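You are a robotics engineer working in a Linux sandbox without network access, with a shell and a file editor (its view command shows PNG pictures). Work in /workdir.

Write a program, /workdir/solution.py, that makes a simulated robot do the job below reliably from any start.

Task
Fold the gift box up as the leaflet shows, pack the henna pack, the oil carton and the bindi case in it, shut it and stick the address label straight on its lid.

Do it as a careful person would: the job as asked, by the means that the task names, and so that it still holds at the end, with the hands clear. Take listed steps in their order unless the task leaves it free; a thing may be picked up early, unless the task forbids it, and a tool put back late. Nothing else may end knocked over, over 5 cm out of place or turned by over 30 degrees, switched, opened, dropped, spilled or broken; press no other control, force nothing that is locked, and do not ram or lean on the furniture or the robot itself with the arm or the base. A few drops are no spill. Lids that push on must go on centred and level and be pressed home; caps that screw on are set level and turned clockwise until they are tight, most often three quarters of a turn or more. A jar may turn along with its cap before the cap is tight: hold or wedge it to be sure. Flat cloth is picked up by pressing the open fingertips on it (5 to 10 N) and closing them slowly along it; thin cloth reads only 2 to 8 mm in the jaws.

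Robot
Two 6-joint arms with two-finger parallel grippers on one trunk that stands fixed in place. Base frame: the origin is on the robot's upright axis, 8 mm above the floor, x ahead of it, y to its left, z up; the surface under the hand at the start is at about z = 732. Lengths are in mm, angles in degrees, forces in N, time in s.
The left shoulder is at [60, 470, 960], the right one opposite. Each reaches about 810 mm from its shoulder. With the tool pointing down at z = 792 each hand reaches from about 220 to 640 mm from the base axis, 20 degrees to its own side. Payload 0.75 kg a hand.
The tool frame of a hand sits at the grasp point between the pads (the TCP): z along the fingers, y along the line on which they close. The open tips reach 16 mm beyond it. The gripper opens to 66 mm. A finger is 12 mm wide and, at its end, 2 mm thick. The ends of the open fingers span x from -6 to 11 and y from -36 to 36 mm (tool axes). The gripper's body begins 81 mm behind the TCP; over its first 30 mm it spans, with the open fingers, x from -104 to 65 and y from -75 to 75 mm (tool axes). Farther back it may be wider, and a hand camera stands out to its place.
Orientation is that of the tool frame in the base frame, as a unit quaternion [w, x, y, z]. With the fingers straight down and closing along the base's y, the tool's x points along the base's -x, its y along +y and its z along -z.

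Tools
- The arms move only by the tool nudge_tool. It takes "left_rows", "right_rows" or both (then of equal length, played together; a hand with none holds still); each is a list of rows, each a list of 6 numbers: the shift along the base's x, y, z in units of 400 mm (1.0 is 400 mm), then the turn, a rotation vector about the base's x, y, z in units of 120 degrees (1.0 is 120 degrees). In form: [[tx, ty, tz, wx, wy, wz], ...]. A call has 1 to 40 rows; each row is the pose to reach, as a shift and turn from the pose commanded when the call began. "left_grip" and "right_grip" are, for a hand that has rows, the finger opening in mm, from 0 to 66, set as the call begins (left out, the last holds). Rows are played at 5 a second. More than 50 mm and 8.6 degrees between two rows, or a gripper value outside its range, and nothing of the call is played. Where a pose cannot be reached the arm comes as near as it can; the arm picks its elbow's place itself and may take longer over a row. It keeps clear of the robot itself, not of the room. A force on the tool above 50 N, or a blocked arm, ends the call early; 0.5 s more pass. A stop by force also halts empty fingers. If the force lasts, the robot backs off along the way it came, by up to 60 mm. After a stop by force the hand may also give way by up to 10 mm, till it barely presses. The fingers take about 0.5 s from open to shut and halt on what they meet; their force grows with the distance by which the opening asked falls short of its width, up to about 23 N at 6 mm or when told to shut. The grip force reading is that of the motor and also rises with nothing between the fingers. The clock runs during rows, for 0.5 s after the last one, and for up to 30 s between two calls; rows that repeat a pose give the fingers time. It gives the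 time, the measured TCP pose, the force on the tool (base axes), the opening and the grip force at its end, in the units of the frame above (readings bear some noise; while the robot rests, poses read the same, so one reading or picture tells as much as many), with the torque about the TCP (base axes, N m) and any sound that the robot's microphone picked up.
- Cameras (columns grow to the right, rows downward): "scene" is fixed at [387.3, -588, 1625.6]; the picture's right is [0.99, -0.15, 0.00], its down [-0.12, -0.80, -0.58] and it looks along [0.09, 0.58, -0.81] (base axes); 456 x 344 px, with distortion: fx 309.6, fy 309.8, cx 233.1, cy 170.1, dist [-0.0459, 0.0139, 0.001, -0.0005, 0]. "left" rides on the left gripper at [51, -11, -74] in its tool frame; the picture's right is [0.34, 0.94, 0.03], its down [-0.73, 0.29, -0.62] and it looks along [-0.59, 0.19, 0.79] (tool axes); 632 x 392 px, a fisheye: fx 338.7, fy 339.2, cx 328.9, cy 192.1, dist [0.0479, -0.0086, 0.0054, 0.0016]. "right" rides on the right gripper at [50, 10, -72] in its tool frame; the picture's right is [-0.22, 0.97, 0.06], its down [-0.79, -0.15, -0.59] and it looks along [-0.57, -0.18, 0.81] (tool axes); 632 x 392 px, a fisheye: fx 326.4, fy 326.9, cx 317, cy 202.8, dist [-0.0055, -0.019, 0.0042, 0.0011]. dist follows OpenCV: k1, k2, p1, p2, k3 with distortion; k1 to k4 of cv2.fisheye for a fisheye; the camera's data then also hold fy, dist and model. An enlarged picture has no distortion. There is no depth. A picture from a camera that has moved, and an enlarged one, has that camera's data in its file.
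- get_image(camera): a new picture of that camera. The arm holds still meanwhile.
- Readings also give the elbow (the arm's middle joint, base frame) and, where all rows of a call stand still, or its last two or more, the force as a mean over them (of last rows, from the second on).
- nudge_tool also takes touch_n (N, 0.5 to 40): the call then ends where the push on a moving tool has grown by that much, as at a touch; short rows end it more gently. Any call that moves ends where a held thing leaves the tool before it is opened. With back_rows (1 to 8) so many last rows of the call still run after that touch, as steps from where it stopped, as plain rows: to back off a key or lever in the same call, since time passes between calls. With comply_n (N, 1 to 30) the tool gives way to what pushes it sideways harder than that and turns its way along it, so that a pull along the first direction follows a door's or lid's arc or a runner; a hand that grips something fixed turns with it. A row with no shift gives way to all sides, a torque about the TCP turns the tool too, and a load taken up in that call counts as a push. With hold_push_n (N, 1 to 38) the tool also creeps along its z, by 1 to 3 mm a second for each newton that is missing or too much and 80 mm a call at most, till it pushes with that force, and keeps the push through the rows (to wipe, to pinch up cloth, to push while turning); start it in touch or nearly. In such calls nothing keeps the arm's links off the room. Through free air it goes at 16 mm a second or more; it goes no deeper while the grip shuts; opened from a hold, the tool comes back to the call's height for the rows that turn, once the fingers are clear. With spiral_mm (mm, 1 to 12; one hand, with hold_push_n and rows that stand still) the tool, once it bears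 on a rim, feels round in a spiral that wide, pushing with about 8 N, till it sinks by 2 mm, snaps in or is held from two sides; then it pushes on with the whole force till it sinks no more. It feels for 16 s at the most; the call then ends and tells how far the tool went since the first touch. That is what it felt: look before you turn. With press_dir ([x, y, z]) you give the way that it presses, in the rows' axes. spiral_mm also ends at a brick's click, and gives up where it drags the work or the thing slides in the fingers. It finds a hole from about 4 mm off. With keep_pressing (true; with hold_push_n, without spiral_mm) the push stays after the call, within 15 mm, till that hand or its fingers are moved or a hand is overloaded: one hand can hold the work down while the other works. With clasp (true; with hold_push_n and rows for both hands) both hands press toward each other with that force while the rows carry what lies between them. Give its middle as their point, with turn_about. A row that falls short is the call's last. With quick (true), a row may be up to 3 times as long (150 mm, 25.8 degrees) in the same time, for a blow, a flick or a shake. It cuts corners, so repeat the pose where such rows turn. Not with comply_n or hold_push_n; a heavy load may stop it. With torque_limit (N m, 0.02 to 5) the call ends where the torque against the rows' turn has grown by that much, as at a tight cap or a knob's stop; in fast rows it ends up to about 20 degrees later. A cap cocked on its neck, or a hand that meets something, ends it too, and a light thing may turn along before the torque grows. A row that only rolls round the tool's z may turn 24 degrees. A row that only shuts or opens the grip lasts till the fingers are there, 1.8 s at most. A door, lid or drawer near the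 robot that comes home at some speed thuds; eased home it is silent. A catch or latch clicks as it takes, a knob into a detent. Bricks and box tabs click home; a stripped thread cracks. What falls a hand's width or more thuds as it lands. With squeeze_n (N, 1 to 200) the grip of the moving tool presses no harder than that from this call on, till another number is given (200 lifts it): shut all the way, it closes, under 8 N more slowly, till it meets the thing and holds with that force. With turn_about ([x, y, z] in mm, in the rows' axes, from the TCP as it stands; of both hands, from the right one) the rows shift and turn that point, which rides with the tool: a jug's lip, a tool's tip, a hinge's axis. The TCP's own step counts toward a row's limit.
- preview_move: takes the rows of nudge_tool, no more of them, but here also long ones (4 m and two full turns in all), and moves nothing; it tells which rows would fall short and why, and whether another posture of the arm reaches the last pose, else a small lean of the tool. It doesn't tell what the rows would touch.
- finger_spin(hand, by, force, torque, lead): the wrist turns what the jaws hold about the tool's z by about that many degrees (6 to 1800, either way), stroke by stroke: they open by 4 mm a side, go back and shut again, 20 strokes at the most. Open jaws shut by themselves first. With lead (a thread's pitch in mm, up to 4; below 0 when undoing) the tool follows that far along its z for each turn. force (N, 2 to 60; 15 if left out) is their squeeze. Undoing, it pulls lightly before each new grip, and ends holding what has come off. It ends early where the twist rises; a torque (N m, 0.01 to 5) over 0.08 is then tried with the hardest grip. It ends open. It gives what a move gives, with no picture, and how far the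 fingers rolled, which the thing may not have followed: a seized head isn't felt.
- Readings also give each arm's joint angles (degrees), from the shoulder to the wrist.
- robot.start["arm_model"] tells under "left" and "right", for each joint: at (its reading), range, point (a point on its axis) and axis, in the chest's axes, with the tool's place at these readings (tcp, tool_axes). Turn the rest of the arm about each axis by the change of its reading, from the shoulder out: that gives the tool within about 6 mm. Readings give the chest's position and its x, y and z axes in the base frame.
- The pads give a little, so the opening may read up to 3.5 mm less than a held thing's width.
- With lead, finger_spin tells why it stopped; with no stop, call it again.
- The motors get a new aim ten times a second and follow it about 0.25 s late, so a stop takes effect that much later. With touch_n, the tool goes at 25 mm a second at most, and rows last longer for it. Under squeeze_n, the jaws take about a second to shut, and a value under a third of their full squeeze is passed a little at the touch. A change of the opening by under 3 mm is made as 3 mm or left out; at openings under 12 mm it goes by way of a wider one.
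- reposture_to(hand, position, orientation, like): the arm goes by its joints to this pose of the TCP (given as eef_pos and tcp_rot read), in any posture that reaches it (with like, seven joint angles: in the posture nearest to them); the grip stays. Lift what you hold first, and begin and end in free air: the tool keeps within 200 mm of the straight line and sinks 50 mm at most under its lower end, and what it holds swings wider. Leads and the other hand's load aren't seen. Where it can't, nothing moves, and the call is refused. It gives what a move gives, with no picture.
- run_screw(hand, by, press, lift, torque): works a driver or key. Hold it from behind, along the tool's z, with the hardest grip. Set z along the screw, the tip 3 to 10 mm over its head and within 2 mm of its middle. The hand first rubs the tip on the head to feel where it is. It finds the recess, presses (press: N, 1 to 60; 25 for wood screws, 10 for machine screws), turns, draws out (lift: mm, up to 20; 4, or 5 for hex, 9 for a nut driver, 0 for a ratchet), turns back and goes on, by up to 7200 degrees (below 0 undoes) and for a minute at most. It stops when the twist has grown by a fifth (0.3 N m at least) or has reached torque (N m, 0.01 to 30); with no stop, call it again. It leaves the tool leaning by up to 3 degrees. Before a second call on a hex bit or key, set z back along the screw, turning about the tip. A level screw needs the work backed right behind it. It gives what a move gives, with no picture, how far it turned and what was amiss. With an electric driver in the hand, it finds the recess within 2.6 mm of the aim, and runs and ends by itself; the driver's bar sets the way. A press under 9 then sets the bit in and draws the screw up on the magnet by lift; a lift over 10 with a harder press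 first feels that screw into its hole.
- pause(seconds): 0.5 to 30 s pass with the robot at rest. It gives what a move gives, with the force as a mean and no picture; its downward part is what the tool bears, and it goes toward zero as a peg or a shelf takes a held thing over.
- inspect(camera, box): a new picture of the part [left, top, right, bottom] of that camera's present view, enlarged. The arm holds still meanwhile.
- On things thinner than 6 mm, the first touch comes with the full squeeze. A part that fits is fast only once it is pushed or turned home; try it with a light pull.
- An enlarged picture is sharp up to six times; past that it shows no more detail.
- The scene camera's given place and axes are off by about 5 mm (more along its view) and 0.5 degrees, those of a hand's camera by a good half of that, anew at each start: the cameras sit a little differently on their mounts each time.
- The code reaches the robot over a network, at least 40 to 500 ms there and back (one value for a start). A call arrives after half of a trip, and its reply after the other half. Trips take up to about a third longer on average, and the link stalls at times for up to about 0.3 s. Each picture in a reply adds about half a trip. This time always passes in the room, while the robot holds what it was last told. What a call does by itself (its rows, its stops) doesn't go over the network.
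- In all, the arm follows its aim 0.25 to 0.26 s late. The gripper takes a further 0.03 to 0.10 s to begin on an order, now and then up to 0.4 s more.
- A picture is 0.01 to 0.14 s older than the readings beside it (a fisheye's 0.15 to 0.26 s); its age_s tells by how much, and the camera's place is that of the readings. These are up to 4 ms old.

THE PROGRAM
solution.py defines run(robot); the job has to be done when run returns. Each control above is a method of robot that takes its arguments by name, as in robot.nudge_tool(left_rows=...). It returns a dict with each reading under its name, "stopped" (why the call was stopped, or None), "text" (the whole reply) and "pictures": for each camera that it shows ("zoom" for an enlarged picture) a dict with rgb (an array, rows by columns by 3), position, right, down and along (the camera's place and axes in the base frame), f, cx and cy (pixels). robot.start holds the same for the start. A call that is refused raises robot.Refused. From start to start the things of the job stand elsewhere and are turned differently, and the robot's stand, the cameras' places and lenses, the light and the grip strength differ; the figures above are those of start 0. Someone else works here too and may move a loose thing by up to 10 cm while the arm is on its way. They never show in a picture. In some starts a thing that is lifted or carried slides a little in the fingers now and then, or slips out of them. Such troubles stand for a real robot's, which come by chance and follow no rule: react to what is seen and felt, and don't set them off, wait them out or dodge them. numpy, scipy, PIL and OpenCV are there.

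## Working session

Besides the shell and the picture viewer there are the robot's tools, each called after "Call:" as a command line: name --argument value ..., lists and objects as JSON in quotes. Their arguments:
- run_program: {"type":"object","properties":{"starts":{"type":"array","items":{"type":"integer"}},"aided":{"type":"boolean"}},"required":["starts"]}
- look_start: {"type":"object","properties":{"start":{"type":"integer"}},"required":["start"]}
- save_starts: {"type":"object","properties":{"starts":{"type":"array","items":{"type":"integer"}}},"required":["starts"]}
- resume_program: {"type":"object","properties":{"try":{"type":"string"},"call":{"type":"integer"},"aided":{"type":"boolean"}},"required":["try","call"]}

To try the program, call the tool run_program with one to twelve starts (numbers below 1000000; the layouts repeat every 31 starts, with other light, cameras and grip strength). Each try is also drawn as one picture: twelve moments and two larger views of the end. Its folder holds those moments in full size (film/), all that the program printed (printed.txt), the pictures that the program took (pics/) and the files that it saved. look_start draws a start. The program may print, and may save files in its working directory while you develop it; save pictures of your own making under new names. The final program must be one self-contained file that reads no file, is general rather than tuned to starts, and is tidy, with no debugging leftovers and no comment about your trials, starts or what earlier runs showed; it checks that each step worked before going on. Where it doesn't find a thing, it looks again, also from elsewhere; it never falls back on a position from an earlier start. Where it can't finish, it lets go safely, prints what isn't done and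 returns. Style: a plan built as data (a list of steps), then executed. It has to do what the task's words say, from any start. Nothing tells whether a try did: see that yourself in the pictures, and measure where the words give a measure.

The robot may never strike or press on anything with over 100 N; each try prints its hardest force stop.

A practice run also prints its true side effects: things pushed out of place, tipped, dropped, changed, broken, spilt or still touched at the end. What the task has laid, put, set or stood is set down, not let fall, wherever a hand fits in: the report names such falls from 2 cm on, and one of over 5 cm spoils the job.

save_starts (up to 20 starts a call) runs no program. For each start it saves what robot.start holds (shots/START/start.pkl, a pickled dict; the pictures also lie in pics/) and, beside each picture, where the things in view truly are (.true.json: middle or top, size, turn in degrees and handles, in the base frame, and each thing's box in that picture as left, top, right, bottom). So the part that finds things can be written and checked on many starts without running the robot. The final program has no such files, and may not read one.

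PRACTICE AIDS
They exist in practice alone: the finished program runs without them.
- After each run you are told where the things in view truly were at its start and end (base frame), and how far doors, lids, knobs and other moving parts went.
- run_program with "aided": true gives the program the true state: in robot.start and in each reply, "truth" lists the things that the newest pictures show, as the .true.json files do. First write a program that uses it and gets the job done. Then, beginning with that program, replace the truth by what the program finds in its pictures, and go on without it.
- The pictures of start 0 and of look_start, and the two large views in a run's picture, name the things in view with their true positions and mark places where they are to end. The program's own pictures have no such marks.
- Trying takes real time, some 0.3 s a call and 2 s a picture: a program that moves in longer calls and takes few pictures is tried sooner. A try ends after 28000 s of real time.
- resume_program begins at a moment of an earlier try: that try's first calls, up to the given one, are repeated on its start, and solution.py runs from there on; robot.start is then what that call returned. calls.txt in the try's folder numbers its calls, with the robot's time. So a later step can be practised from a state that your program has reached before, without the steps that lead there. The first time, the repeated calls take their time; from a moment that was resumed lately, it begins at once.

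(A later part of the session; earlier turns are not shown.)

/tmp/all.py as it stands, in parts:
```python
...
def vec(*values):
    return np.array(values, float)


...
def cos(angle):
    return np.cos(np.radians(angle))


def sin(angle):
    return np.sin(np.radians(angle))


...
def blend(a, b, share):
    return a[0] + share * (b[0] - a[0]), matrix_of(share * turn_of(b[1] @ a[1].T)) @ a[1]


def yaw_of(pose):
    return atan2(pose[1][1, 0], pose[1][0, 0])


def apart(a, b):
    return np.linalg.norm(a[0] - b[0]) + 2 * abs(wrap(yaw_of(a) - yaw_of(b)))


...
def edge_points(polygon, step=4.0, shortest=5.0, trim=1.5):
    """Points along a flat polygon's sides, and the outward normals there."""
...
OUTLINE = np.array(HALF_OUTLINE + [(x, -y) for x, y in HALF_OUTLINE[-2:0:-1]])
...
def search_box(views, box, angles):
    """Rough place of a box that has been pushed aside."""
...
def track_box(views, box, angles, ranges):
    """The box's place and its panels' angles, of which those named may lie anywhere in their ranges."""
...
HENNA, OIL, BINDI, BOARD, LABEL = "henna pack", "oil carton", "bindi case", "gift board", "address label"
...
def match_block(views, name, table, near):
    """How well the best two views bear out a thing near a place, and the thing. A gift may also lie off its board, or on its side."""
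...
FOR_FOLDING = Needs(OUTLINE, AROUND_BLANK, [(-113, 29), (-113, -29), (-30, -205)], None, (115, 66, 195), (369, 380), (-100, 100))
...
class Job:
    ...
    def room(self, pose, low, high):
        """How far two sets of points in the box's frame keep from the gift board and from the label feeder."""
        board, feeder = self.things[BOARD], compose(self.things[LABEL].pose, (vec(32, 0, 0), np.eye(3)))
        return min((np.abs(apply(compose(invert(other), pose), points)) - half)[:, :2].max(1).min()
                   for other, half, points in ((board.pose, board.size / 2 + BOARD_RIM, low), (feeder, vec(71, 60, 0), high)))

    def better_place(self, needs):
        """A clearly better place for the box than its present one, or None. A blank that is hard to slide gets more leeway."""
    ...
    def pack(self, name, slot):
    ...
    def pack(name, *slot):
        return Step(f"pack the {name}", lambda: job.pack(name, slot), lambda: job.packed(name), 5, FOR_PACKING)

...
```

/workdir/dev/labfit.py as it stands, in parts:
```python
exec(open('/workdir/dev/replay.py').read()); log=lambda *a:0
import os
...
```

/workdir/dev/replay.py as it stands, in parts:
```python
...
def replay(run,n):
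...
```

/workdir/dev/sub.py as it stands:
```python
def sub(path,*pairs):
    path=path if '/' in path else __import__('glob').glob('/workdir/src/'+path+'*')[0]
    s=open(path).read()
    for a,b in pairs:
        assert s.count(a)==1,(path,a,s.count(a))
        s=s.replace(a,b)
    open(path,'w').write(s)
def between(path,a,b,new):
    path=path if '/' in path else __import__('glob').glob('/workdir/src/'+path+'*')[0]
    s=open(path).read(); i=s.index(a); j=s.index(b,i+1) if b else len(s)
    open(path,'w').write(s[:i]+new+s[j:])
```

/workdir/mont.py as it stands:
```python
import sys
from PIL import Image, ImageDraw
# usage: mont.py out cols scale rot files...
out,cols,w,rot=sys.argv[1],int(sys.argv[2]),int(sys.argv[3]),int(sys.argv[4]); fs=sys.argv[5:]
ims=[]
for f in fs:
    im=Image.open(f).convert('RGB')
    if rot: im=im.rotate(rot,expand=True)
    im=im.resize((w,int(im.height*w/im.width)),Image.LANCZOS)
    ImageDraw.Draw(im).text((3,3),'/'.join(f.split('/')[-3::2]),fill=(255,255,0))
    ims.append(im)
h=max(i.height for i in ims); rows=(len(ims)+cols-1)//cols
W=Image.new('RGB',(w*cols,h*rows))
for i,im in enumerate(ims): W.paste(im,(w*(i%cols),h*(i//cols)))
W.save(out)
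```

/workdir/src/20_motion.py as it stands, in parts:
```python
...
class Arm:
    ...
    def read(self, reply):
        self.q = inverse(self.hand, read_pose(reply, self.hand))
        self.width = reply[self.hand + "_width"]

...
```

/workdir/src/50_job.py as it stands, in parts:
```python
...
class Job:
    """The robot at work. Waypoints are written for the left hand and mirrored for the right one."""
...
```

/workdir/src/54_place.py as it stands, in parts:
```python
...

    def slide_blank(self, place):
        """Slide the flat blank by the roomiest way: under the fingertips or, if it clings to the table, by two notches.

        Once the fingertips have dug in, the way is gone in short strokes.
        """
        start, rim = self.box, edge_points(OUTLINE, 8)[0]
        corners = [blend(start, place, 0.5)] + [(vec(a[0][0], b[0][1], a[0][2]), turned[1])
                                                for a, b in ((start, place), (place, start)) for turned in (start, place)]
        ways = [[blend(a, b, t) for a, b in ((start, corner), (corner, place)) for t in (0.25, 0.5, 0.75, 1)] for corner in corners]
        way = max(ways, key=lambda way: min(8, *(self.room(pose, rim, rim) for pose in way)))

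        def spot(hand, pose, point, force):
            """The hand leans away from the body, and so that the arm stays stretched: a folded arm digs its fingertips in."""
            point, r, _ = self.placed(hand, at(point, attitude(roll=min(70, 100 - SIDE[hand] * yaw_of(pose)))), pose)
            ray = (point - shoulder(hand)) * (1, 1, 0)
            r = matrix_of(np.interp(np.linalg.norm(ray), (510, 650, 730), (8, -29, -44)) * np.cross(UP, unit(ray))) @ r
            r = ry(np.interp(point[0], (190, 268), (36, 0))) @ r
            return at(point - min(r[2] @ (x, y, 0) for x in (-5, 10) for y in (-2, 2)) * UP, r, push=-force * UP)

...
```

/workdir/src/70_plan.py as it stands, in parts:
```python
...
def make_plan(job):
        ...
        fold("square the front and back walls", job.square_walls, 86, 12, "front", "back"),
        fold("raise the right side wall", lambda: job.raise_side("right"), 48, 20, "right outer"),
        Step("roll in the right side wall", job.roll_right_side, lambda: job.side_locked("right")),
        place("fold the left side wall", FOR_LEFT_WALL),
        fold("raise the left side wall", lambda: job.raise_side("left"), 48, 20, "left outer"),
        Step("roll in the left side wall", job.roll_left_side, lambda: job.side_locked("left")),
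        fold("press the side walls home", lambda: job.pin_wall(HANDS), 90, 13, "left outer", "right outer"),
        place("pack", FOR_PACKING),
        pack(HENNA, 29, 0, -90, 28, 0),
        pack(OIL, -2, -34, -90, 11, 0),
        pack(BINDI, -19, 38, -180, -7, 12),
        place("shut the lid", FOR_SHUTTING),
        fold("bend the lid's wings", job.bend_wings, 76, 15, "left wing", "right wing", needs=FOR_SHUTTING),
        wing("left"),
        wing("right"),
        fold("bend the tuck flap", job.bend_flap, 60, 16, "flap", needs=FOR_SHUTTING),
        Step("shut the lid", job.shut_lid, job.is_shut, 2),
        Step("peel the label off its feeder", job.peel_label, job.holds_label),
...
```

```bash
cd /workdir && cat > /tmp/h.py <<'E'
import pickle,glob,re,numpy as np,sys
def rel(t,n):
    b=t['gift box']; a=np.radians(b['yaw']+90); d=np.array(t[n]['centre'])-b['centre']
    return '[%4.0f %4.0f %3.0f %4.0f]'%(d[0]*np.cos(a)+d[1]*np.sin(a),-d[0]*np.sin(a)+d[1]*np.cos(a),d[2],(t[n]['yaw']-b['yaw']+90)%180-90)
for d in sorted(glob.glob('runs/09[0-9]_*')+glob.glob('runs/10[0-9]_*')):
    try: log=open(d+'/log.txt').read(); rec=pickle.load(open(d+'/rec.pkl','rb'))
    except Exception: continue
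    m=re.search(r'call (\d+)[^\n]*\n#### \d+ pack the oil carton.*?checkpoint s\d+ call (\d+).*?checkpoint s\d+ call (\d+)',log,re.S)
    if not m: continue
    out=d[5:]
    for c,ns in zip(map(int,m.groups()),(['henna pack'],['henna pack','oil carton'],['bindi case'])):
        t={}
        for r in rec:
            if c-8<=r['call']<=c+1:
                for o in r['o'].get('truth',[]): t[o['name']]=o
        for n in ns: out+=' '+n[0]+(rel(t,n) if n in t and 'gift box' in t else '?')
        if len(ns)==2 and 'henna pack' in t: sz=t['henna pack']['size']
    print(out,np.round(sz))
E
python3 /tmp/h.py
```

```text
090_start40 h[  31   -0  10    1] h[  32   -0  10    2] o[  -3  -34  13    1] b[ -12   39  10  -89] [125.  30.  17.]
090_start43 h[  32   -4  10    0] h[  32   -3  10    0] o[  -2  -34  13    1] b[  -7   42  10  -89] [125.  30.  17.]
090_start46 h[  29    1  10    1] h[  32    2  10    3] o[  -2  -35  14   -1] b[  -8   41  10  -90] [125.  30.  17.]
090_start49 h[  26    5  10   -3] h[  33    5  10    2] o[  -1  -36  14   -1] b[  -7   38   9  -90] [125.  30.  17.]
090_start50 h[  29   -1  10    2] h[  30   -2  10    2] o[  -3  -35  12    1] b[ -11   38  10  -90] [125.  30.  17.]
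090_start62 h[  35    1  10    0] h[  35    1  10    0] o[  -1  -34  13    0] b[  -7   39   9  -89] [125.  30.  17.]
090_start63 h[  26    1  10   -1] h[  30    2  10    2] o[  -4  -31  12    1] b[  -8   38  10  -90] [125.  30.  17.]
090_start64 h[  27    4  10    0] h[  31    4  10    3] o[  -4  -40  13    1] b[ -11   39   9  -90] [125.  30.  17.]
090_start75 h[  23    1  10    1] h[  27    2  10    3] o[  -3  -30  12    0] b[ -10   40   9  -89] [125.  30.  17.]
095_start39 h[  30   -5  10    1] h[  32   -5  10    2] o[  -2  -34  12   -2] b[  -7   37   9  -89] [125.  30.  17.]
095_start45 h[  29    4  10   -2] h[  34    5  10    1] o[  -0  -39  13    1] b[ -13   39   9  -90] [125.  30.  17.]
095_start66 h[  21    5  10   -4] h[  29    4  10    5] o[ -11  -37  13  -14] b[  -9   38   8  -90] [125.  30.  17.]
095_start67 h[  29    3  10   -1] h[  33    4  10    1] o[  -0  -37  12    0] b[  -7   39   9  -90] [125.  30.  17.]
095_start68 h[  33   -1  10    0] h[  33   -1  10    0] o[  -3  -39  12    0] b[  -9   39  10  -90] [125.  30.  17.]
095_start69 h[  28   -3  10    1] h[  35   -2  10    0] o[  -1  -35  12    0] b[  -6   38   9  -90] [125.  30.  17.]
095_start70 h[  32   -2  10    1] h[  33   -3  10    1] o[  -3  -31  12    0] b[  -8   39   9  -89] [125.  30.  17.]
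095_start71 h[  27   -6  10   -1] h[  32   -5  10    1] o[  -2  -35  13    0] b[ -10   39  10  -90] [125.  30.  17.]
095_start72 h[  29   -1  10    1] h[  34   -1  10    1] o[  -3  -33  13   -1] b[  -6   39   9  -89] [125.  30.  17.]
095_start73 h[  27   -1  10   -1] h[  30   -1  10    1] o[  -5  -33  13   -3] b[ -10   38  10  -90] [125.  30.  17.]
095_start74 h[  28   -0  10    1] h[  33   -1  10    1] o[  -3  -36  13    0] b[  -8   40  10  -90] [125.  30.  17.]
095_start76 h[  31    3  10    1] h[  32    3  10    1] o[  -3  -39  13    1] b[ -10   37   9  -89] [125.  30.  17.]
101_start20 h[  26   -2  10   -1] h[  34   -1  10    0] o[   0  -34  12   -2] b[  -6   37  10   89] [125.  30.  17.]
101_start27 h[  23   -3  10   -1] h[  31   -2  10    2] o[  -5  -35  12   -1] b[  -7   40   9  -89] [125.  30.  17.]
109_start29 h[  29   -2  10    2] h[  30   -3  10    2] o[  -2  -36  13    0] b[ -11   38   9  -90] [125.  30.  17.]
109_start51 h[  27   -1  10    1] h[  32   -1  10    3] o[  -2  -36  12   -1] b[  -9   36  10  -90] [125.  30.  17.]
109_start52 h[  29   -4  10   -1] h[  34   -2  10    1] o[  -3  -35  13   -1] b[  -8   39   9  -90] [125.  30.  17.]
109_start53 h[  29    2  10   -1] h[  29    3  10   -1] o[  -4  -41  13    0] b[ -10   39  10  -90] [125.  30.  17.]
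109_start54 h[  26   -3  10    1] h[  31   -2  10    3] o[  -4  -37  12    0] b[ -11   39  10   89] [125.  30.  17.]
109_start55 h[  24   -0  10   -3] h[  27   -0  10   -2] o[  -5  -38  13    1] b[ -10   37  10  -89] [125.  30.  17.]
109_start56 h[  28   -2  10    1] h[  31   -2  10    3] o[  -3  -39  12    0] b[ -11   37   9  -90] [125.  30.  17.]
109_start57 h[  32   -4  10    0] h[  32   -4  10    0] o[  -2  -35  13   -1] b[  -8   37  10  -90] [125.  30.  17.]
109_start58 h[  30    1  10   -1] h[  30    1  10    0] o[  -4  -33  12   -1] b[ -11   40   9   89] [125.  30.  17.]
109_start59 h[  28    5  10   -1] h[  34    6  10    1] o[  -2  -38  13    2] b[  -7   39  10  -89] [125.  30.  17.]
109_start60 h[  30   -5  10    1] h[  30   -5  10    1] o[  -4  -39  13    0] b[ -10   39   9  -89] [125.  30.  17.]
109_start61 h[  20    2  10    0] h[  25    2  10    2] o[  -5  -30  12   -1] b[  -9   39  10   89] [125.  30.  17.]
```

```bash
cd /workdir && python3 - <<'E'
exec(open('/workdir/dev/sub.py').read())
sub('70',("pack(HENNA, 29, 0,","pack(HENNA, 30, 0,"),("pack(OIL, -2, -34, -90, 11, 0)","pack(OIL, -9, -34, -90, 11, 6)"))
E
ls runs/112_start86/film; ls runs/112_start86/pics | grep png | awk -F_ '$1<240' | tr '\n' ' '; python3 mont.py /tmp/m.png 3 520 0 $(ls runs/112_start86/film/* | sed -n '1p;3,7p')
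```

```text
00_0s.png
01_57s.png
02_105s.png
03_178s.png
04_258s.png
05_412s.png
06_585s.png
07_849s.png
08_997s.png
09_1231s.png
10_1441s.png
11_1775s.png
000_left.png 000_right.png 000_scene.png 002_right.png 006_left.png 009_left.png 011_left.png 014_left.png 016_left.png 019_left.png 021_left.png 024_left.png 026_left.png 029_left.png 033_right.png 035_right.png 038_right.png 040_right.png 043_right.png 045_right.png 048_right.png 050_right.png 053_right.png 055_right.png 060_left.png 063_left.png 066_left.png 070_left.png 073_right.png 076_right.png 079_right.png 083_right.png 088_left.png 089_right.png 092_left.png 106_left.png 107_right.png 109_right.png 115_left.png 116_right.png 118_right.png 131_left.png 132_right.png 134_right.png 152_left.png 153_right.png 155_right.png 169_left.png 170_right.png 172_right.png 202_left.png 203_right.png 205_right.png 219_left.png 220_right.png 222_right.png 
```

View /tmp/m.png

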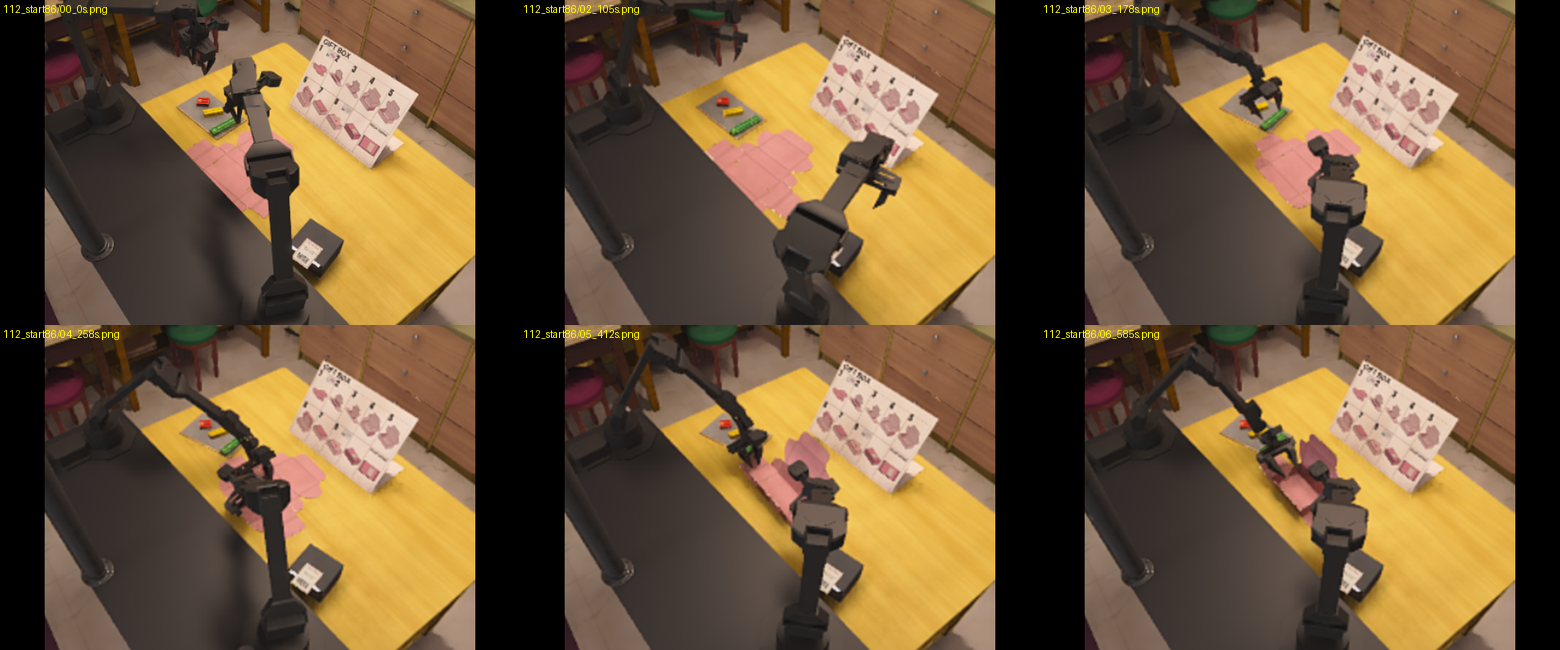

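```bash
cd /workdir && d=runs/112_start86/pics; python3 mont.py /tmp/m.png 3 520 0 $d/088_left.png $d/106_left.png $d/131_left.png $d/089_right.png $d/107_right.png $d/132_right.png; ./V 109_start55 3 3 220
```

```text
#### 3 make room to fold
  seen [284.  25.] 4.8 err [0.2 0.1] -0.1 
  place [381.   -20.   736.63] -8 cost 20 now 233
#76 L [30 125 13] e[-0.5 0.6 0 ] F[-0 -0 2] w0 R [30 -125 13] e[-0.2 -1.1 -0 ] F[1 0 2] w0 | box[281,26,737] y6 t0 
#77 L [30 125 4] e[-1 1.3 -0.2] F[-1 3 14] w0 R [30 -125 4] e[-0.4 -1.8 -0.6] F[-1 -1 11] w0 | box[281,26,738] 
#78 L [149 63 3] e[-0 -1.7 1.3] F[-1 1 -2] w0 R [94 -181 4] e[1.1 1.7 1.9] F[2 2 -2] w0 | box[376,-16,738] y-7 
#79 L [149 63 10] e[-0.1 -0.8 -2 ] F[-0 -1 -3] w0 R [94 -181 11] e[1.9 2.1 0.6] F[2 1 -3] w0 |  
#80 L [30 125 75] e[-0 -0.4 -1.9] F[0 0 -2] w0 R [30 -125 76] e[0.2 0.5 -0.2] F[-0 1 -3] w0 |  
  seen [379. -19.] -7.8 err [-0.1 -0.3] 0.0 
  place [381.   -20.   736.63] -8 cost 20 now 18
== checkpoint s4 call 88 t 165 cpu 8 box[376, -16, 738] y-7 t0 
```

View /tmp/m.png

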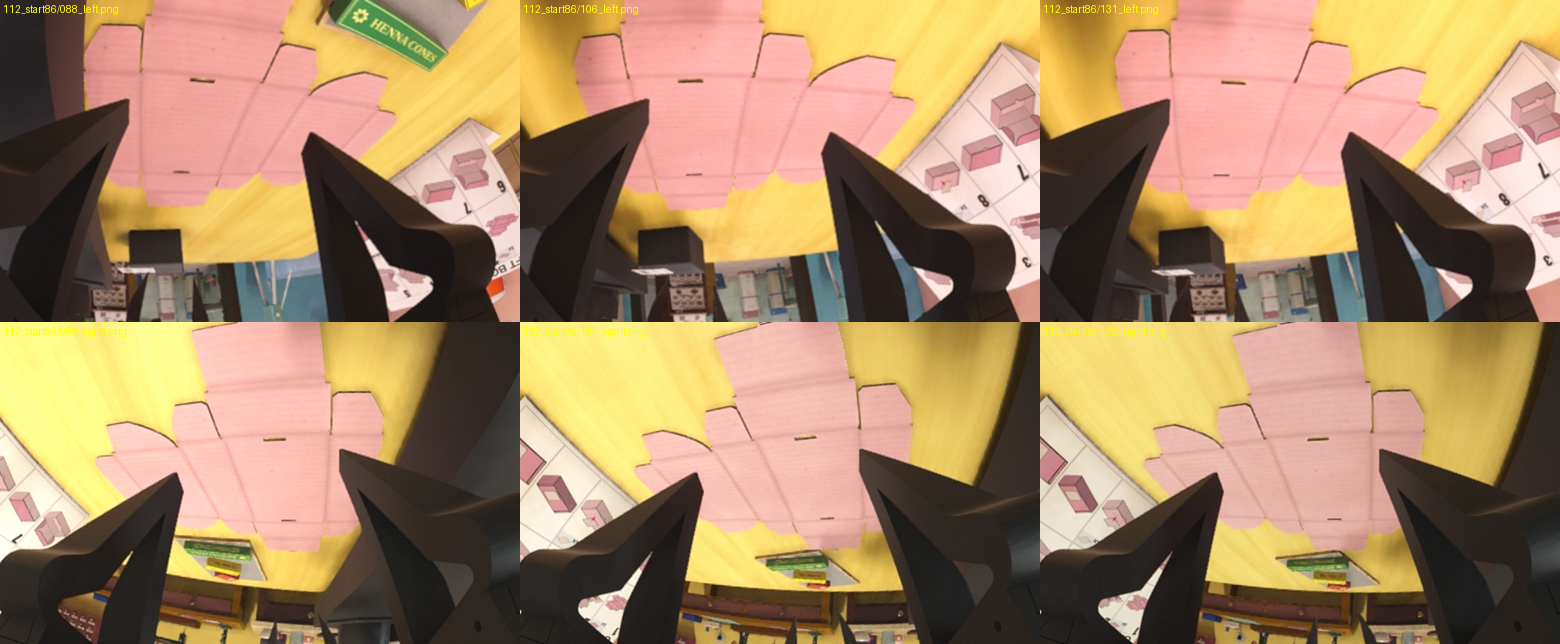

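```bash
cd /workdir && cat dev/replay.py | cut -c1-240; sed -n '/def look_round/,/^    def survey/p' src/52_look*; grep -n "def find" -A32 src/52_look* | head -60; grep -h "found gift board" runs/109*/log.txt runs/095*/log.txt runs/090*/log.txt | cut -c20-
```

```text
exec(open('/workdir/dev/lib.py').read())
def replay(run,n):
    class Rb: start=pickle.load(open(f'/workdir/shots/{n}/start.pkl','rb'))
    rig=Rig(Rb)
    def view(f):
        h=f.split('_')[1]; p=json.load(open(f'runs/{run}/pics/{f}.json')); p['rgb']=cv2.imread(f'runs/{run}/pics/{f}.png')[...,::-1].copy()
        t=compose(camera_pose(p),invert(rig.given_mounts[h])); rig.arms[h].q=inverse(h,(t[0]-16*t[1][:,2],t[1]))
        v=View(p,compose(rig.arms[h].tip,rig.mounts[h])); [v.hide(apply(rig.arms[h].tip,x)) for x in finger_shapes(66)]; return v
    F=[f.split('/')[-1][:-4] for f in sorted(glob.glob(f'runs/{run}/pics/*.png'))]; F=[f for f in F if int(f[:3])>0]
    v=view(F[0]); s,_=fit_blank(v,search_blank(v,740)); p=compose(v.pose,s); blank=p[0],rz(yaw_of(p)); shots={h:[] for h in HANDS}
    for f in F[1:21]:
        v=view(f); s,a=fit_blank(v,blank)
        if a<100: s,a=fit_blank(v,search_blank(v,blank[0][2]))
        if a>=90: shots[f[4:]].append((rig.arms[f[4:]].q,s))
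    blank,m=solve_calibration(rig,shots,blank); return rig,view,blank
    def look_round(self, hand, target, distance):
        """Pictures of a place, each from as new a direction as the arm allows."""
        arm, obstacles, choices, rays = self.arms[hand], self.obstacles(), [], [vec(0, 0, 1)]
        bearing = atan2(*(target - shoulder(hand))[1::-1])
        for lean, tilt, roll in itertools.product(range(-30, 50, 15), range(-30, 31, 15), (-110, -70, -30, 10, 50, 90)):
            tip = viewpoint(self.rig, hand, target, rz(bearing) @ ry(lean) @ rx(tilt) @ rz(roll * SIDE[hand]) @ DOWN, distance)
            q, ray = arm.joints_for(tip), unit(target - compose(tip, self.rig.mounts[hand])[0])
            if (ray[2] < -0.72 and tip[0][2] > self.box[0][2] + 105 and abs(q[3]) < 80
                    and arm.reaches(tip, 9) and clearance(tip, obstacles) > 30):
                choices.append((tip, q, ray))
        while choices:
            merits = [min(45, *(acos(ray @ other) for other in rays)) - 0.3 * acos(-ray[2]) - 0.06 * np.abs(q - arm.q).sum()
                      for _, q, ray in choices]
            tip, _, ray = choices.pop(int(np.argmax(merits)))
            rays.append(ray)
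            self.travel(hand, tip, 105, grip=66)
            self.rig.move({hand: [tip]})
            yield self.rig.look(hand)

    def overview(self, hand, y):
        """Two pictures of the table on a hand's own side."""
        self.rest(hand)
        views = []
        for x, lean in ((250, 22), (380, 8)):
            self.rig.move({hand: [(vec(x, y * SIDE[hand], 1030), rz(-20 * SIDE[hand]) @ ry(lean) @ DOWN)]}, 160, {hand: 66}, 1)
            views.append(self.rig.look(hand))
        return views

    def likely_places(self, hand, name):
        """Where a thing was last seen, where a gift shows on the board, then where pictures from above suggest it."""
        if name in self.things:
            yield self.things.pop(name).pose[0]
        size, bottom = USUAL_SIZES[name], self.box[0][2] + {BOARD: 0, LABEL: FEEDER_HEIGHT}.get(name, USUAL_SIZES[BOARD][2])
        if name not in (BOARD, LABEL):
            board = self.things[BOARD].pose[0]
            yield search_block(itertools.islice(self.look_round(hand, board, 270), 3), name, size, bottom, board, 120).pose[0]
        for y in (340, 220, 430):
            yield search_block(self.overview(hand, y), name, size, bottom, (430, (y - 40) * SIDE[hand]), 280).pose[0]

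    def find(self, name):
        hand = "right" if name == LABEL else "left"
        for place in self.likely_places(hand, name):
            views, score = [], 0
            for view in itertools.islice(self.look_round(hand, place, 300 if name == BOARD else 210), 3):
                views.append(view)
                if len(views) > 1:
                    score, block = match_block(views, name, self.box[0][2], place)
                if score > (0.6 if name == BOARD else 0.85):
                    break
            if score > 0.55:
                self.things[name] = block
                return block
        raise Failed(f"the {name} is nowhere to be seen")

    def survey(self, expected):
59:    def find(self, name):
60-        hand = "right" if name == LABEL else "left"
61-        for place in self.likely_places(hand, name):
62-            views, score = [], 0
63-            for view in itertools.islice(self.look_round(hand, place, 300 if name == BOARD else 210), 3):
64-                views.append(view)
65-                if len(views) > 1:
66-                    score, block = match_block(views, name, self.box[0][2], place)
67-                if score > (0.6 if name == BOARD else 0.85):
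68-                    break
69-            if score > 0.55:
70-                self.things[name] = block
71-                return block
72-        raise Failed(f"the {name} is nowhere to be seen")
73-
74-    def survey(self, expected):
75-        """Learn the box's place and its panels' angles from both sides and from the front; gives the pictures."""
76-        ranges = {name: (0, 92 if name == "lid" else 110) if name in expected else (angle - 10, angle + 10)
77-                  for name, angle in self.angles.items()
78-                  if name in expected or (name in ("front", "back", "lid") and self.angles["back"] > 30)}
79-        angles = dict(self.angles, **expected)
80-        for hand in sorted(HANDS, key=lambda hand: -self.where(hand)[2]):
81-            self.stand_by(hand)
82-        self.rig.move({hand: [arm.goal] for hand, arm in self.arms.items()}, grips=dict.fromkeys(HANDS, 66), dwell=1)
83-        views = [self.rig.look(hand) for hand in HANDS]
84-        for hand in (self.near, OTHER[self.near]):
85-            self.hover(hand, (-60, 45, 150), attitude(18, 5, -25), dwell=1)
86-            views.append(self.rig.look(hand))
87-            self.stand_by(hand)
88-            box, seen = track_box(views, self.box if len(views) == 3 else search_box(views, self.box, angles), angles, ranges)
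89-            evidence = agreement(views, box, seen)
90-            log('  survey', len(views), '%.0f of %d' % (evidence.sum(), np.count_nonzero(evidence)))  # DEV
91-            if evidence.sum() > (0.35 if len(views) == 3 else 0.05) * np.count_nonzero(evidence):
err [-5.   0.7  0.5] 0.3 [-11.4 -11.6  -0. ]
err [-4.5 -0.9  0.5] 0.3 [-14.5 -12.5   0.1]
err [ 0.5 -0.8 -0.5] -0.3 [-13.8 -12.5   0. ]
err [-0.1  1.8 -0.5] -0.2 [-11.4 -15.7  -1. ]
err [13.   3.   0.5] -0.4 [-41.2 -14.6  -0. ]
err [-0.4 -0.9 -0.5] -0.4 [-14.4 -11.4   0. ]
err [ 0.3 -0.2  0.5] 0.4 [-13.  -10.6  -0. ]
err [-8.3 -0.3 -0.5] -1.2 [-30.  -12.6  -1. ]
err [-0.7  1.3  0.5] -0.3 [-14.6 -12.4   0. ]
err [ 0.  -3.8 -0.5] -0.4 [-15.7 -14.2  -0. ]
err [-4.2 -0.5  0.5] 0.4 [-14.4 -13.6  -0. ]
err [0.8 0.8 0.5] 0.2 [-13.  -13.5   0. ]
err [0.3 1.7 0.5] -0.1 [-12.4 -16.3   0. ]
err [-1.5 -2.7 -0.5] 0.4 [-12.  -17.1   0. ]
err [-4.2 -1.5  0.5] 0.2 [-19.9 -14.1  -0. ]
err [-1.5 -0.2  0.5] 0.2 [-14.9 -11.8   0. ]
err [-0.2  0.2 -0.5] 0.2 [-11.9 -15.   -1.1]
err [-1.1  2.4  0.5] 0.2 [-16.1 -16.7  -0. ]
err [1.5 1.3 0.5] -0.0 [-10.5 -16.1   0. ]
err [-2.7 -0.2  0.5] -0.4 [-22.  -12.2   0. ]
err [ 2.5 -1.2 -0.5] 0.3 [ -7.7 -12.5  -0. ]
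err [-1.7 -2.9 -0.5] 0.5 [-17.4 -15.9  -0. ]
err [ 0.1 -0.6  0.5] 0.4 [-15.7 -11.4   1. ]
err [-1.2  0.3 -0.5] 0.5 [-11.3 -11.8   0.1]
err [0.7 0.3 0.5] 0.0 [-11.7 -18.4  -0. ]
err [-1.7 -0.5  0.5] -0.3 [-15.2 -11.9   0. ]
err [-0.7 -0.1  0.5] 0.3 [-13.  -12.7   1. ]
err [-2.1 -2.9 -0.5] 0.5 [-11.9 -17.1   0. ]
err [-2.3  1.  -0.5] 0.0 [-16.4 -14.1  -0. ]
err [ 0.6  0.3 -0.5] -0.4 [-10.2 -12.4  -0. ]
err [ 1.2 -0.1 -0.5] -0.5 [-12.6 -14.3  -0. ]
err [-3.   1.2  0.5] -0.5 [-14.8 -16.6  -0. ]
err [-1.4  3.8  0.5] -0.3 [-15.   -7.9  -0. ]
err [ 0.2  1.  -0.5] 0.2 [-12.5 -14.5  -0. ]
err [-0.4 -1.7 -0.5] 0.1 [-13.7 -13.5  -0.1]
err [1.2 1.2 0.5] 0.0 [-10.  -11.6   1. ]
```

Call:
save_starts --starts '[86,108]'

```text
shots/86: start.pkl, pics/000_scene.true.json, pics/000_right.true.json, pics/000_left.true.json
shots/108: start.pkl, pics/000_scene.true.json, pics/000_right.true.json, pics/000_left.true.json
```

```bash
cd /workdir && sed -n '/^def match_block/,/^def [a-z_]*(/p' src/38_things*; grep -n "BOARD" src/38* src/45* | cut -c1-200; cat > /tmp/r.py <<'E'
exec(open('/workdir/dev/replay.py').read())
rig,view,blank=replay('112_start86',86)
print(blank[0],yaw_of(blank))
for fs in (['066_left','070_left'],):
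    s,b=match_block([view(f) for f in fs],BOARD,blank[0][2],vec(403,321,740)); print(s,b.pose[0],yaw_of(b.pose),b.size)
s,l=match_block([view(f) for f in ['079_right','083_right']],LABEL,blank[0][2],vec(243,-374,811))
job=Job(rig); job.box=job.first_place=blank; job.things={BOARD:b,LABEL:l}
pl=job.better_place(FOR_FOLDING); print(pl[0],yaw_of(pl))
start,place,rim=blank,pl,edge_points(OUTLINE, 8)[0]
corners = [blend(start, place, 0.5)] + [(vec(a[0][0], b[0][1], a[0][2]), turned[1]) for a, b in ((start, place), (place, start)) for turned in (start, place)]
for corner in corners: print([round(job.room(blend(a,b,t),rim,rim)) for a, b in ((start, corner), (corner, place)) for t in (0.25, 0.5, 0.75, 1)])
for fs in (['106_left','107_right','109_right'],['131_left','132_right','134_right']):
    vs=[view(f) for f in fs]; bx,_=track_box(vs,search_box(vs,pl,job.angles),job.angles,{}); print(bx[0],yaw_of(bx))
E
python3 /tmp/r.py; python3 - <<'E'
import json,glob
for f in sorted(glob.glob('/workdir/shots/*/pics/000_scene.true.json'))[:40]:
    t=json.load(open(f)); th=t if isinstance(t,list) else t.get('things',t)
    print([o['size'] for o in th if o['name']=='gift board'],end='')
E
```

```text
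def match_block(views, name, table, near):
    """How well the best two views bear out a thing near a place, and the thing. A gift may also lie off its board, or on its side."""
    size, board = USUAL_SIZES[name], USUAL_SIZES[BOARD][2]
    ways = {BOARD: [(size, 0)], LABEL: [(size, FEEDER_HEIGHT)]}.get(name, itertools.product((size, size[[0, 2, 1]]), (board, 0)))
    spread = (8, 8, 2, 0.01, 0.01, 8, 0.5, 0.5, 0.01) if name == LABEL else (6, 6, 0.01, 0.01, 0.01, 8, *(size * (0.05, 0.04, 0.02)))
    found = []
    for rank, (size, bottom) in enumerate(ways):
        position, rotation = search_block(views, name, size, table + bottom, near, 110).pose
        for turn in (0, 90) if name == BINDI else (0,):
            block, shares = fit_block(views, Block(name, (position, rotation @ rz(turn)), size), spread)
            misshapen = max(0, np.abs(block.size / size - 1)[:2].max() - 0.1)
            found.append((np.sort(shares)[-2:].mean() - 0.08 * rank - misshapen, block))
    log('  match', name, np.array([f[0] for f in found]), max(found, key=lambda entry: entry[0])[1].size)  # DEV
    return max(found, key=lambda entry: entry[0])
src/38_things.py:5:HENNA, OIL, BINDI, BOARD, LABEL = "henna pack", "oil carton", "bindi case", "gift board", "address label"
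src/38_things.py:6:FEEDER_HEIGHT, BOARD_RIM = 75.0, 7.0
src/38_things.py:7:USUAL_SIZES = {HENNA: vec(124, 29, 17), OIL: vec(69, 23, 22), BINDI: vec(48, 39, 16), BOARD: vec(226, 145, 8), LABEL: vec(78, 55, 0.2)}
src/38_things.py:21:             BOARD: 0.5 * levels[..., 2] - levels[..., 0], LABEL: 0.25 * levels[..., 2] - 0.5 * np.clip(red, 0.05, 0.45)}[name]
src/38_things.py:23:    return np.where(view.fingers | (view.dark() & (name == BOARD)), np.nan, image)
src/38_things.py:92:    size, board = USUAL_SIZES[name], USUAL_SIZES[BOARD][2]
src/38_things.py:93:    ways = {BOARD: [(size, 0)], LABEL: [(size, FEEDER_HEIGHT)]}.get(name, itertools.product((size, size[[0, 2, 1]]), (board, 0)))
[284.4   24.71 736.27] 5.055699093017313
  match gift board [0.64] [234.88 139.02   8.01]
0.6411887141535615 [409.33 318.04 740.28] -85.64977782629087 [234.88 139.02   8.01]
  match address label [1.] [78.13 55.54  0.2 ]
  place [381.   -20.   736.27] -8 cost 21 now 234
[381.   -20.   736.27] -8.0
[9, -7, -16, -10, -7, -1, 3, 9]
[25, 26, 28, 29, 9, 8, 9, 9]
[17, 7, 3, 15, 9, 9, 7, 9]
[1, -21, -34, -32, -23, -11, -2, 9]
[-8, -30, -34, -34, -24, -13, -2, 9]
[361.74 -14.54 736.27] -2.1463690042135433
[375.69 -17.47 736.27] -5.8235132046269475
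[][][[153.0, 237.0, 8.0]][][[158.0, 238.0, 8.0]][][][][][][][[153.0, 236.0, 8.0]][[172.0, 241.0, 8.0]][[157.0, 249.0, 8.0]][][][][[166.0, 258.0, 8.0]][[151.0, 248.0, 8.0]][[151.0, 230.0, 8.0]][[166.0, 247.0, 9.0]][[164.0, 244.0, 8.0]][][][][][[165.0, 244.0, 8.0]][][][][][[169.0, 255.0, 8.0]][[151.0, 248.0, 8.0]][[159.0, 239.0, 8.0]]
```

```bash
cd /workdir && python3 - <<'E'
exec(open('/workdir/dev/sub.py').read())
sub('54',('''        start, rim = self.box, edge_points(OUTLINE, 8)[0]
        corners = [blend(start, place, 0.5)] + [(vec(a[0][0], b[0][1], a[0][2]), turned[1])
                                                for a, b in ((start, place), (place, start)) for turned in (start, place)]
        ways = [[blend(a, b, t) for a, b in ((start, corner), (corner, place)) for t in (0.25, 0.5, 0.75, 1)] for corner in corners]
        way = max(ways, key=lambda way: min(8, *(self.room(pose, rim, rim) for pose in way)))
''','''        start, way = self.box, self.roomiest_way(self.box, place)
'''),
('''    def slide_blank(self, place):
        """Slide the flat blank by the roomiest way: under''','''    def roomiest_way(self, start, place):
        """Poses of the flat blank on its way to a place: straight, or round a corner where that keeps it clearer of things."""
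        def cramped(way):
            length = sum(apart(a, b) for a, b in zip([start] + way, way))
            return length + sum(max(0, 14 - self.room(pose, rim, rim)) ** 2 for pose in way)

        rim, corners = edge_points(OUTLINE, 8)[0], [blend(start, place, 0.5)]
        for (a, b), turned, wide in itertools.product(((start, place), (place, start)), (start, place), (0, -14, 14)):
            corners.append((vec(a[0][0], b[0][1] + wide, a[0][2]), turned[1]))
        return min(([blend(a, b, t) for a, b in ((start, corner), (corner, place)) for t in (0.25, 0.5, 0.75, 1)] for corner in corners),
                   key=cramped)

    def slide_blank(self, place):
        """Slide the flat blank: under'''))
E
cat D; sed -n 1,200p dev/dry.py | cut -c1-200 | tail -45
```

```text
#!/bin/bash
cd /workdir; python3 dev/dryfull.py "${1:-list(range(20))}" 2>&1 | grep -v "shut_lid . card.*rail\|fold_ears.*wing\|raise_side.*lid\|drag_box.*cam\|watch\|hands 7 rail\|raise_side R card -13 cam" | sed 's/[0-9]* incomplete//g' | awk 'NF' | cut -c1-120 | head -${2:-40}
                    for n,c in cards.items(): note('card',((apply(compose(invert(t),self.job.box),c)@p[2][:,:3].T+p[2][:,3]).max(1).min(),k,n,i))
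        L,R=self.arms['left'],self.arms['right']; note('hands',(*hand_gap(L.tip,L.width,R.tip,R.width),i))
    bad={k:v for k,v in res.items() if v[0]<dict(joint=2,plate=3,table=12,hands=8,wide=-2400,card=2,jump=-25)[k]}
    if bad and VERBOSE: print(' ',who,hs[0][0].upper(),'; '.join('%s %.0f %s'%(k,v[0],' '.join(map(str,v[1:]))) for k,v in bad.items()))
    self.heard_click=True
Arm.rows_for=_rows; Rig.play=_play; _reaches=Arm.reaches
_move=Rig.move
def _m(self,*a,**k):
    Arm.reaches=lambda s,t,m=0:True
    try: return _move(self,*a,**k)
    finally: Arm.reaches=_reaches
Rig.move=_m
def render(hands,A,title='',eyes=((-1,0.0,0.25),(0,1,0.1),(-0.01,0,1)),size=330,scale=0.62):
    tris=[]
    for k,p in panel_polys(A).items():
        for i in range(1,len(p)-1): tris.append((p[[0,i,i+1]],(255,150,190)))
    for (t,w),c in zip(hands,((120,160,255),(130,220,130))):
        for v,_,_,sim in hand_model(w).values():
            for s in sim: tris.append((apply(t,v[s]),c))
    ims=[]
    for e in eyes:
        e=unit(vec(*e)); r=unit(np.cross(-e,UP)); u=np.cross(r,-e); M=np.array([r,-u,e]); im=np.full((size,size,3),255,np.uint8); Z=np.full((size,size),-1e9)
        for t,c in tris:
            p=(t-vec(20,0,90))@M.T*scale+[size/2,size/2,0]; n=np.cross(p[1]-p[0],p[2]-p[0])
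            if np.linalg.norm(n)<1e-6: continue
            n=unit(n); m=np.zeros((size,size),np.uint8); cv2.fillConvexPoly(m,np.round(p[:,:2]).astype(np.int32),1); yy,xx=np.nonzero(m)
            z=np.clip(p[0,2]-(n[0]*(xx-p[0,0])+n[1]*(yy-p[0,1]))/(n[2]+1e-9),p[:,2].min(),p[:,2].max()); k=z>Z[yy,xx]
            Z[yy[k],xx[k]]=z[k]; im[yy[k],xx[k]]=np.array(c)*(0.45+0.55*abs(n@unit(vec(.4,-.6,1))))
        ims.append(im)
    im=np.hstack(ims); cv2.putText(im,title,(3,14),0,.5,(0,0,0)); return im
def draw(job,title='',**A):
    import os
    if title not in os.environ.get('DRAW','').split(','): return
    SHOTS.append(render([(compose(invert(job.box),a.tip),a.width) for a in job.arms.values()],A,title))
def show(cols=1):
    while len(SHOTS)%cols: SHOTS.append(SHOTS[0]*0)
    save('m',np.vstack([np.hstack(SHOTS[i:i+cols]) for i in range(0,len(SHOTS),cols)]))
if len(sys.argv)>1 and sys.argv[0].endswith('dry.py'):
    exec(open('/workdir/dev/'+sys.argv[1]+'.py').read())
    if len(sys.argv)>3:
        experiment(dry_job(state=pickle.loads(pickle.load(open(glob.glob('/workdir/runs/'+sys.argv[2]+'*')[0]+'/states.pkl','rb'))[sys.argv[3]])))
    else:
        for pose in eval(sys.argv[2]) if len(sys.argv)>2 else [(384,35,-3)]:
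            print(pose); experiment(dry_job(*pose))
    if SHOTS: show()
```

```bash
cd /workdir && cat dev/dryfull.py | cut -c1-220 | head -40; nproc
```

```text
import sys; ARGS=sys.argv[1:]; sys.argv=['x']
exec(open('/workdir/dev/dry.py').read())
refine_box=lambda v,b,a,f:(b,a); agreement=lambda *a:np.ones(3)
import traceback,os
def track_box(v,b,a,r): return b,a
def agreement(*a): return np.ones(9)
def search_block(v,name,*a): return TB[name]
def match_block(v,name,*a): return 1,TB[name]
def fit_block(v,g,*a): return g,np.ones(len(v))
Job.holds=lambda s,g:(setattr(s.arms['left'],'width',g.size[1]-1) or True)
Job.watch_box=lambda s:(s.move("right", [at((-15, 270, 150), attitude(10, 28, -90))], 150, grip=66, dwell=1) or (lambda:True))
Job.packed=lambda s,n:bool(list(itertools.islice(s.look_round('left',s.box[0],270),2)))
_ls=Job.label_sits; Job.label_sits=lambda s:_ls(s) or True
Rig.would_reach=lambda *a:True
if os.environ.get("HOOK"): Job.hooked=lambda *a:True
def one(n):
    global TB
    import io,contextlib; buf=io.StringIO()
    with contextlib.redirect_stdout(buf):
        T=start_truth(n); b=T['gift box']; job=dry_job(*b['centre'][:2],b['yaw']+90,b['centre'][2]-1.5); job.first_place=job.box
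        if glob.glob('/workdir/runs/055_start%d'%n): T=pickle.load(open('/workdir/runs/055_start%d/views.pkl'%n,'rb'))[-1]['truth']
        if glob.glob('/workdir/runs/101_start%d'%n): T=dict(pickle.loads(pickle.load(open('/workdir/runs/101_start%d/states.pkl'%n,'rb'))['s3'])['truth'],**T)
        TB={g:true_block(g,T) for g in GOODS+(BOARD,LABEL) if g in T}
        if len(TB)<5: return '%d incomplete'%n
        if abs(wrap(yaw_of(TB[LABEL].pose)))>90: TB[LABEL].pose=TB[LABEL].pose[0],TB[LABEL].pose[1]@rz(180)
        P=[]
        for i,s in enumerate(make_plan(job)):
            if i==0: continue
            try: s.action(); s.check()
            except Exception: print(i,traceback.format_exc()[-600:]); break
            if 'room' in s.title: P.append('%s %.0f'%(job.box[0][:2].round(),yaw_of(job.box)))
    return '== %d %s\n'%(n,P)+'\n'.join(dict.fromkeys(buf.getvalue().split('\n')))
from multiprocessing import Pool
print(''.join(Pool(2).map(one,eval(ARGS[0]))))
2
```

```bash
cd /workdir && python3 - <<'E'
s=open('dev/dryfull.py').read()
s=s.replace("        TB={g:true_block","""        for f in sorted(glob.glob('/workdir/runs/*_start*/states.pkl'))[::-1]:
            if all(g in T for g in GOODS+(BOARD,LABEL)): break
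            if int(f.split('start')[1].split('/')[0])%31==n and int(f.split('/')[3][:3]) in (80,81,82,83,84,85,86,87,88,89,90,95,101,109):
                S=pickle.load(open(f,'rb'))
                if 's3' in S:
                    try: T=dict(pickle.loads(S['s3'])['truth'],**T)
                    except Exception: pass
        TB={g:true_block""").replace("            if i==0: continue\n","            if i==0 or i>int(os.environ.get('LAST',99)): continue\n")
s=s.replace("def one(n):","""_rw=Job.roomiest_way
def rw(s,a,b):
    w=_rw(s,a,b); rim=edge_points(OUTLINE,8)[0]; f=lambda p:'(%.0f %.0f %.0f)'%(*p[0][:2],yaw_of(p)); print('  way',f(a),f(w[3]),f(b),[round(s.room(p,rim,rim)) for p in w]); return w
Job.roomiest_way=rw
def one(n):""")
open('dev/dryfull.py','w').write(s)
E
LAST=3 ./D "list(range(31))" 120 | grep -v "^=="
```

```text
  way (367 45 18) (371 42 9) (375 40 0) [56, 54, 53, 52, 51, 50, 50, 50]
  way (384 35 -3) (388 -8 -4) (393 -50 -4) [29, 33, 38, 42, 46, 51, 55, 60]
  way (312 -44 -2) (340 -47 -5) (369 -50 -8) [23, 21, 19, 17, 15, 14, 12, 10]
  way (294 -52 -7) (294 -54 -7) (369 -40 -8) [44, 44, 43, 43, 43, 39, 21, 3]
  way (319 -152 7) (319 -104 -8) (381 -90 -8) [14, 30, 26, 18, 17, 10, 8, 2]
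  way (305 -57 -8) (340 -66 -4) (375 -75 0) [14, 15, 15, 15, 16, 16, 17, 17]
  way (293 -26 7) (334 -23 -0) (375 -20 -8) [59, 45, 31, 20, 20, 23, 21, 19]
  way (372 -31 17) (374 4 9) (375 40 0) [85, 77, 71, 62, 57, 51, 44, 39]
  way (335 2 2) (352 11 3) (369 20 4) [42, 38, 34, 30, 26, 21, 17, 13]
  way (356 79 -29) (356 59 -29) (375 45 0) [33, 36, 40, 41, 30, 16, 11, 17]
  way (300 -40 -7) (334 -30 -6) (369 -20 -4) [42, 37, 32, 27, 22, 17, 13, 8]
  way (373 26 -11) (373 -26 -11) (375 -40 0) [16, 29, 42, 55, 58, 62, 64, 67]
  way (324 -16 -1) (350 -20 -2) (375 -25 -4) [54, 55, 51, 47, 43, 39, 35, 31]
  way (376 -114 -10) (376 -114 -10) (387 -100 -8) [21, 21, 21, 21, 19, 16, 13, 10]
  way (341 -29 19) (358 13 10) (375 55 0) [16, 23, 31, 39, 47, 54, 40, 26]
  way (342 -157 19) (356 -118 10) (369 -80 0) [19, 28, 38, 44, 39, 29, 19, 12]
  way (318 -61 0) (318 -94 4) (363 -80 4) [13, 19, 24, 30, 25, 20, 13, 4]
  way (400 96 27) (396 96 13) (393 95 0) [19, 20, 18, 19, 19, 17, 17, 19]
  way (299 14 1) (375 0 4) (375 30 4) [16, 10, 12, 17, 12, 6, 1, -4]
  way (324 -14 0) (350 -27 0) (375 -40 0) [77, 74, 71, 68, 65, 62, 59, 56]
  way (283 -69 -5) (329 -54 -2) (375 -40 0) [73, 67, 61, 54, 49, 45, 41, 36]
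  way (277 -88 6) (326 -76 3) (375 -65 0) [24, 17, 15, 16, 19, 22, 25, 15]
  way (338 -18 3) (356 -29 2) (375 -40 0) [50, 51, 53, 55, 51, 47, 43, 38]
  way (299 25 -1) (299 -79 -0) (375 -65 0) [3, 12, 20, 29, 22, 19, 15, 15]
  way (281 26 6) (281 -34 6) (381 -20 -8) [22, 24, 26, 28, 15, 10, 7, 5]
  way (395 28 20) (394 39 12) (393 50 4) [50, 45, 41, 37, 33, 29, 26, 22]
  way (333 -7 7) (351 -4 -2) (369 0 -12) [27, 27, 25, 24, 25, 27, 28, 30]
  hover/survey/make_room R plate -2 fin+1 7
  hover/stand_by/survey R plate -2 fin+1 3
  way (228 -45 -4) (228 -100 -4) (375 -100 0) [45, 52, 58, 56, 42, 14, 11, 10]
  way (379 -63 45) (377 -12 22) (375 40 0) [57, 61, 58, 55, 54, 46, 30, 16]
  way (298 33 55) (336 46 28) (375 60 0) [61, 59, 56, 34, 39, 37, 41, 55]
  way (366 -70 -10) (374 -50 -9) (381 -30 -8) [50, 54, 58, 56, 51, 47, 42, 38]
```

```bash
cd /workdir && grep -n preview -B2 -A9 runs/112_start108/calls.txt | cut -d: -f2 | cut -d- -f2 | awk '{printf "%s %s %s | ", $1,$2,$4}'; for s in 82 83 86 89; do echo; echo $s; grep preview runs/112_start$s/calls.txt | awk '{printf "%s ", $1}'; done
```

```text
700 1727.0 get_image | 701 1733.5 nudge_tool | 702 1733.9 preview_move | 703 1735.8 nudge_tool | 704 1738.5 nudge_tool | 705 1739.6 nudge_tool | 706 1740.7 nudge_tool | 707 1742.2 nudge_tool | 708 1743.5 nudge_tool | 709 1744.8 nudge_tool | 710 1746.7 nudge_tool | 711 1748.0 nudge_tool |    | 733 1796.4 get_image | 734 1803.1 nudge_tool | 735 1803.5 preview_move | 736 1805.4 nudge_tool | 737 1808.1 nudge_tool | 738 1809.7 nudge_tool | 739 1811.3 nudge_tool | 740 1813.2 nudge_tool | 741 1817.7 nudge_tool | 742 1823.3 nudge_tool | 743 1825.0 nudge_tool | 744 1829.5 nudge_tool | 
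82
667 668 
83
627 628 629 630 641 
86
665 666 667 668 679 
89
695 696 697 698 712 
```

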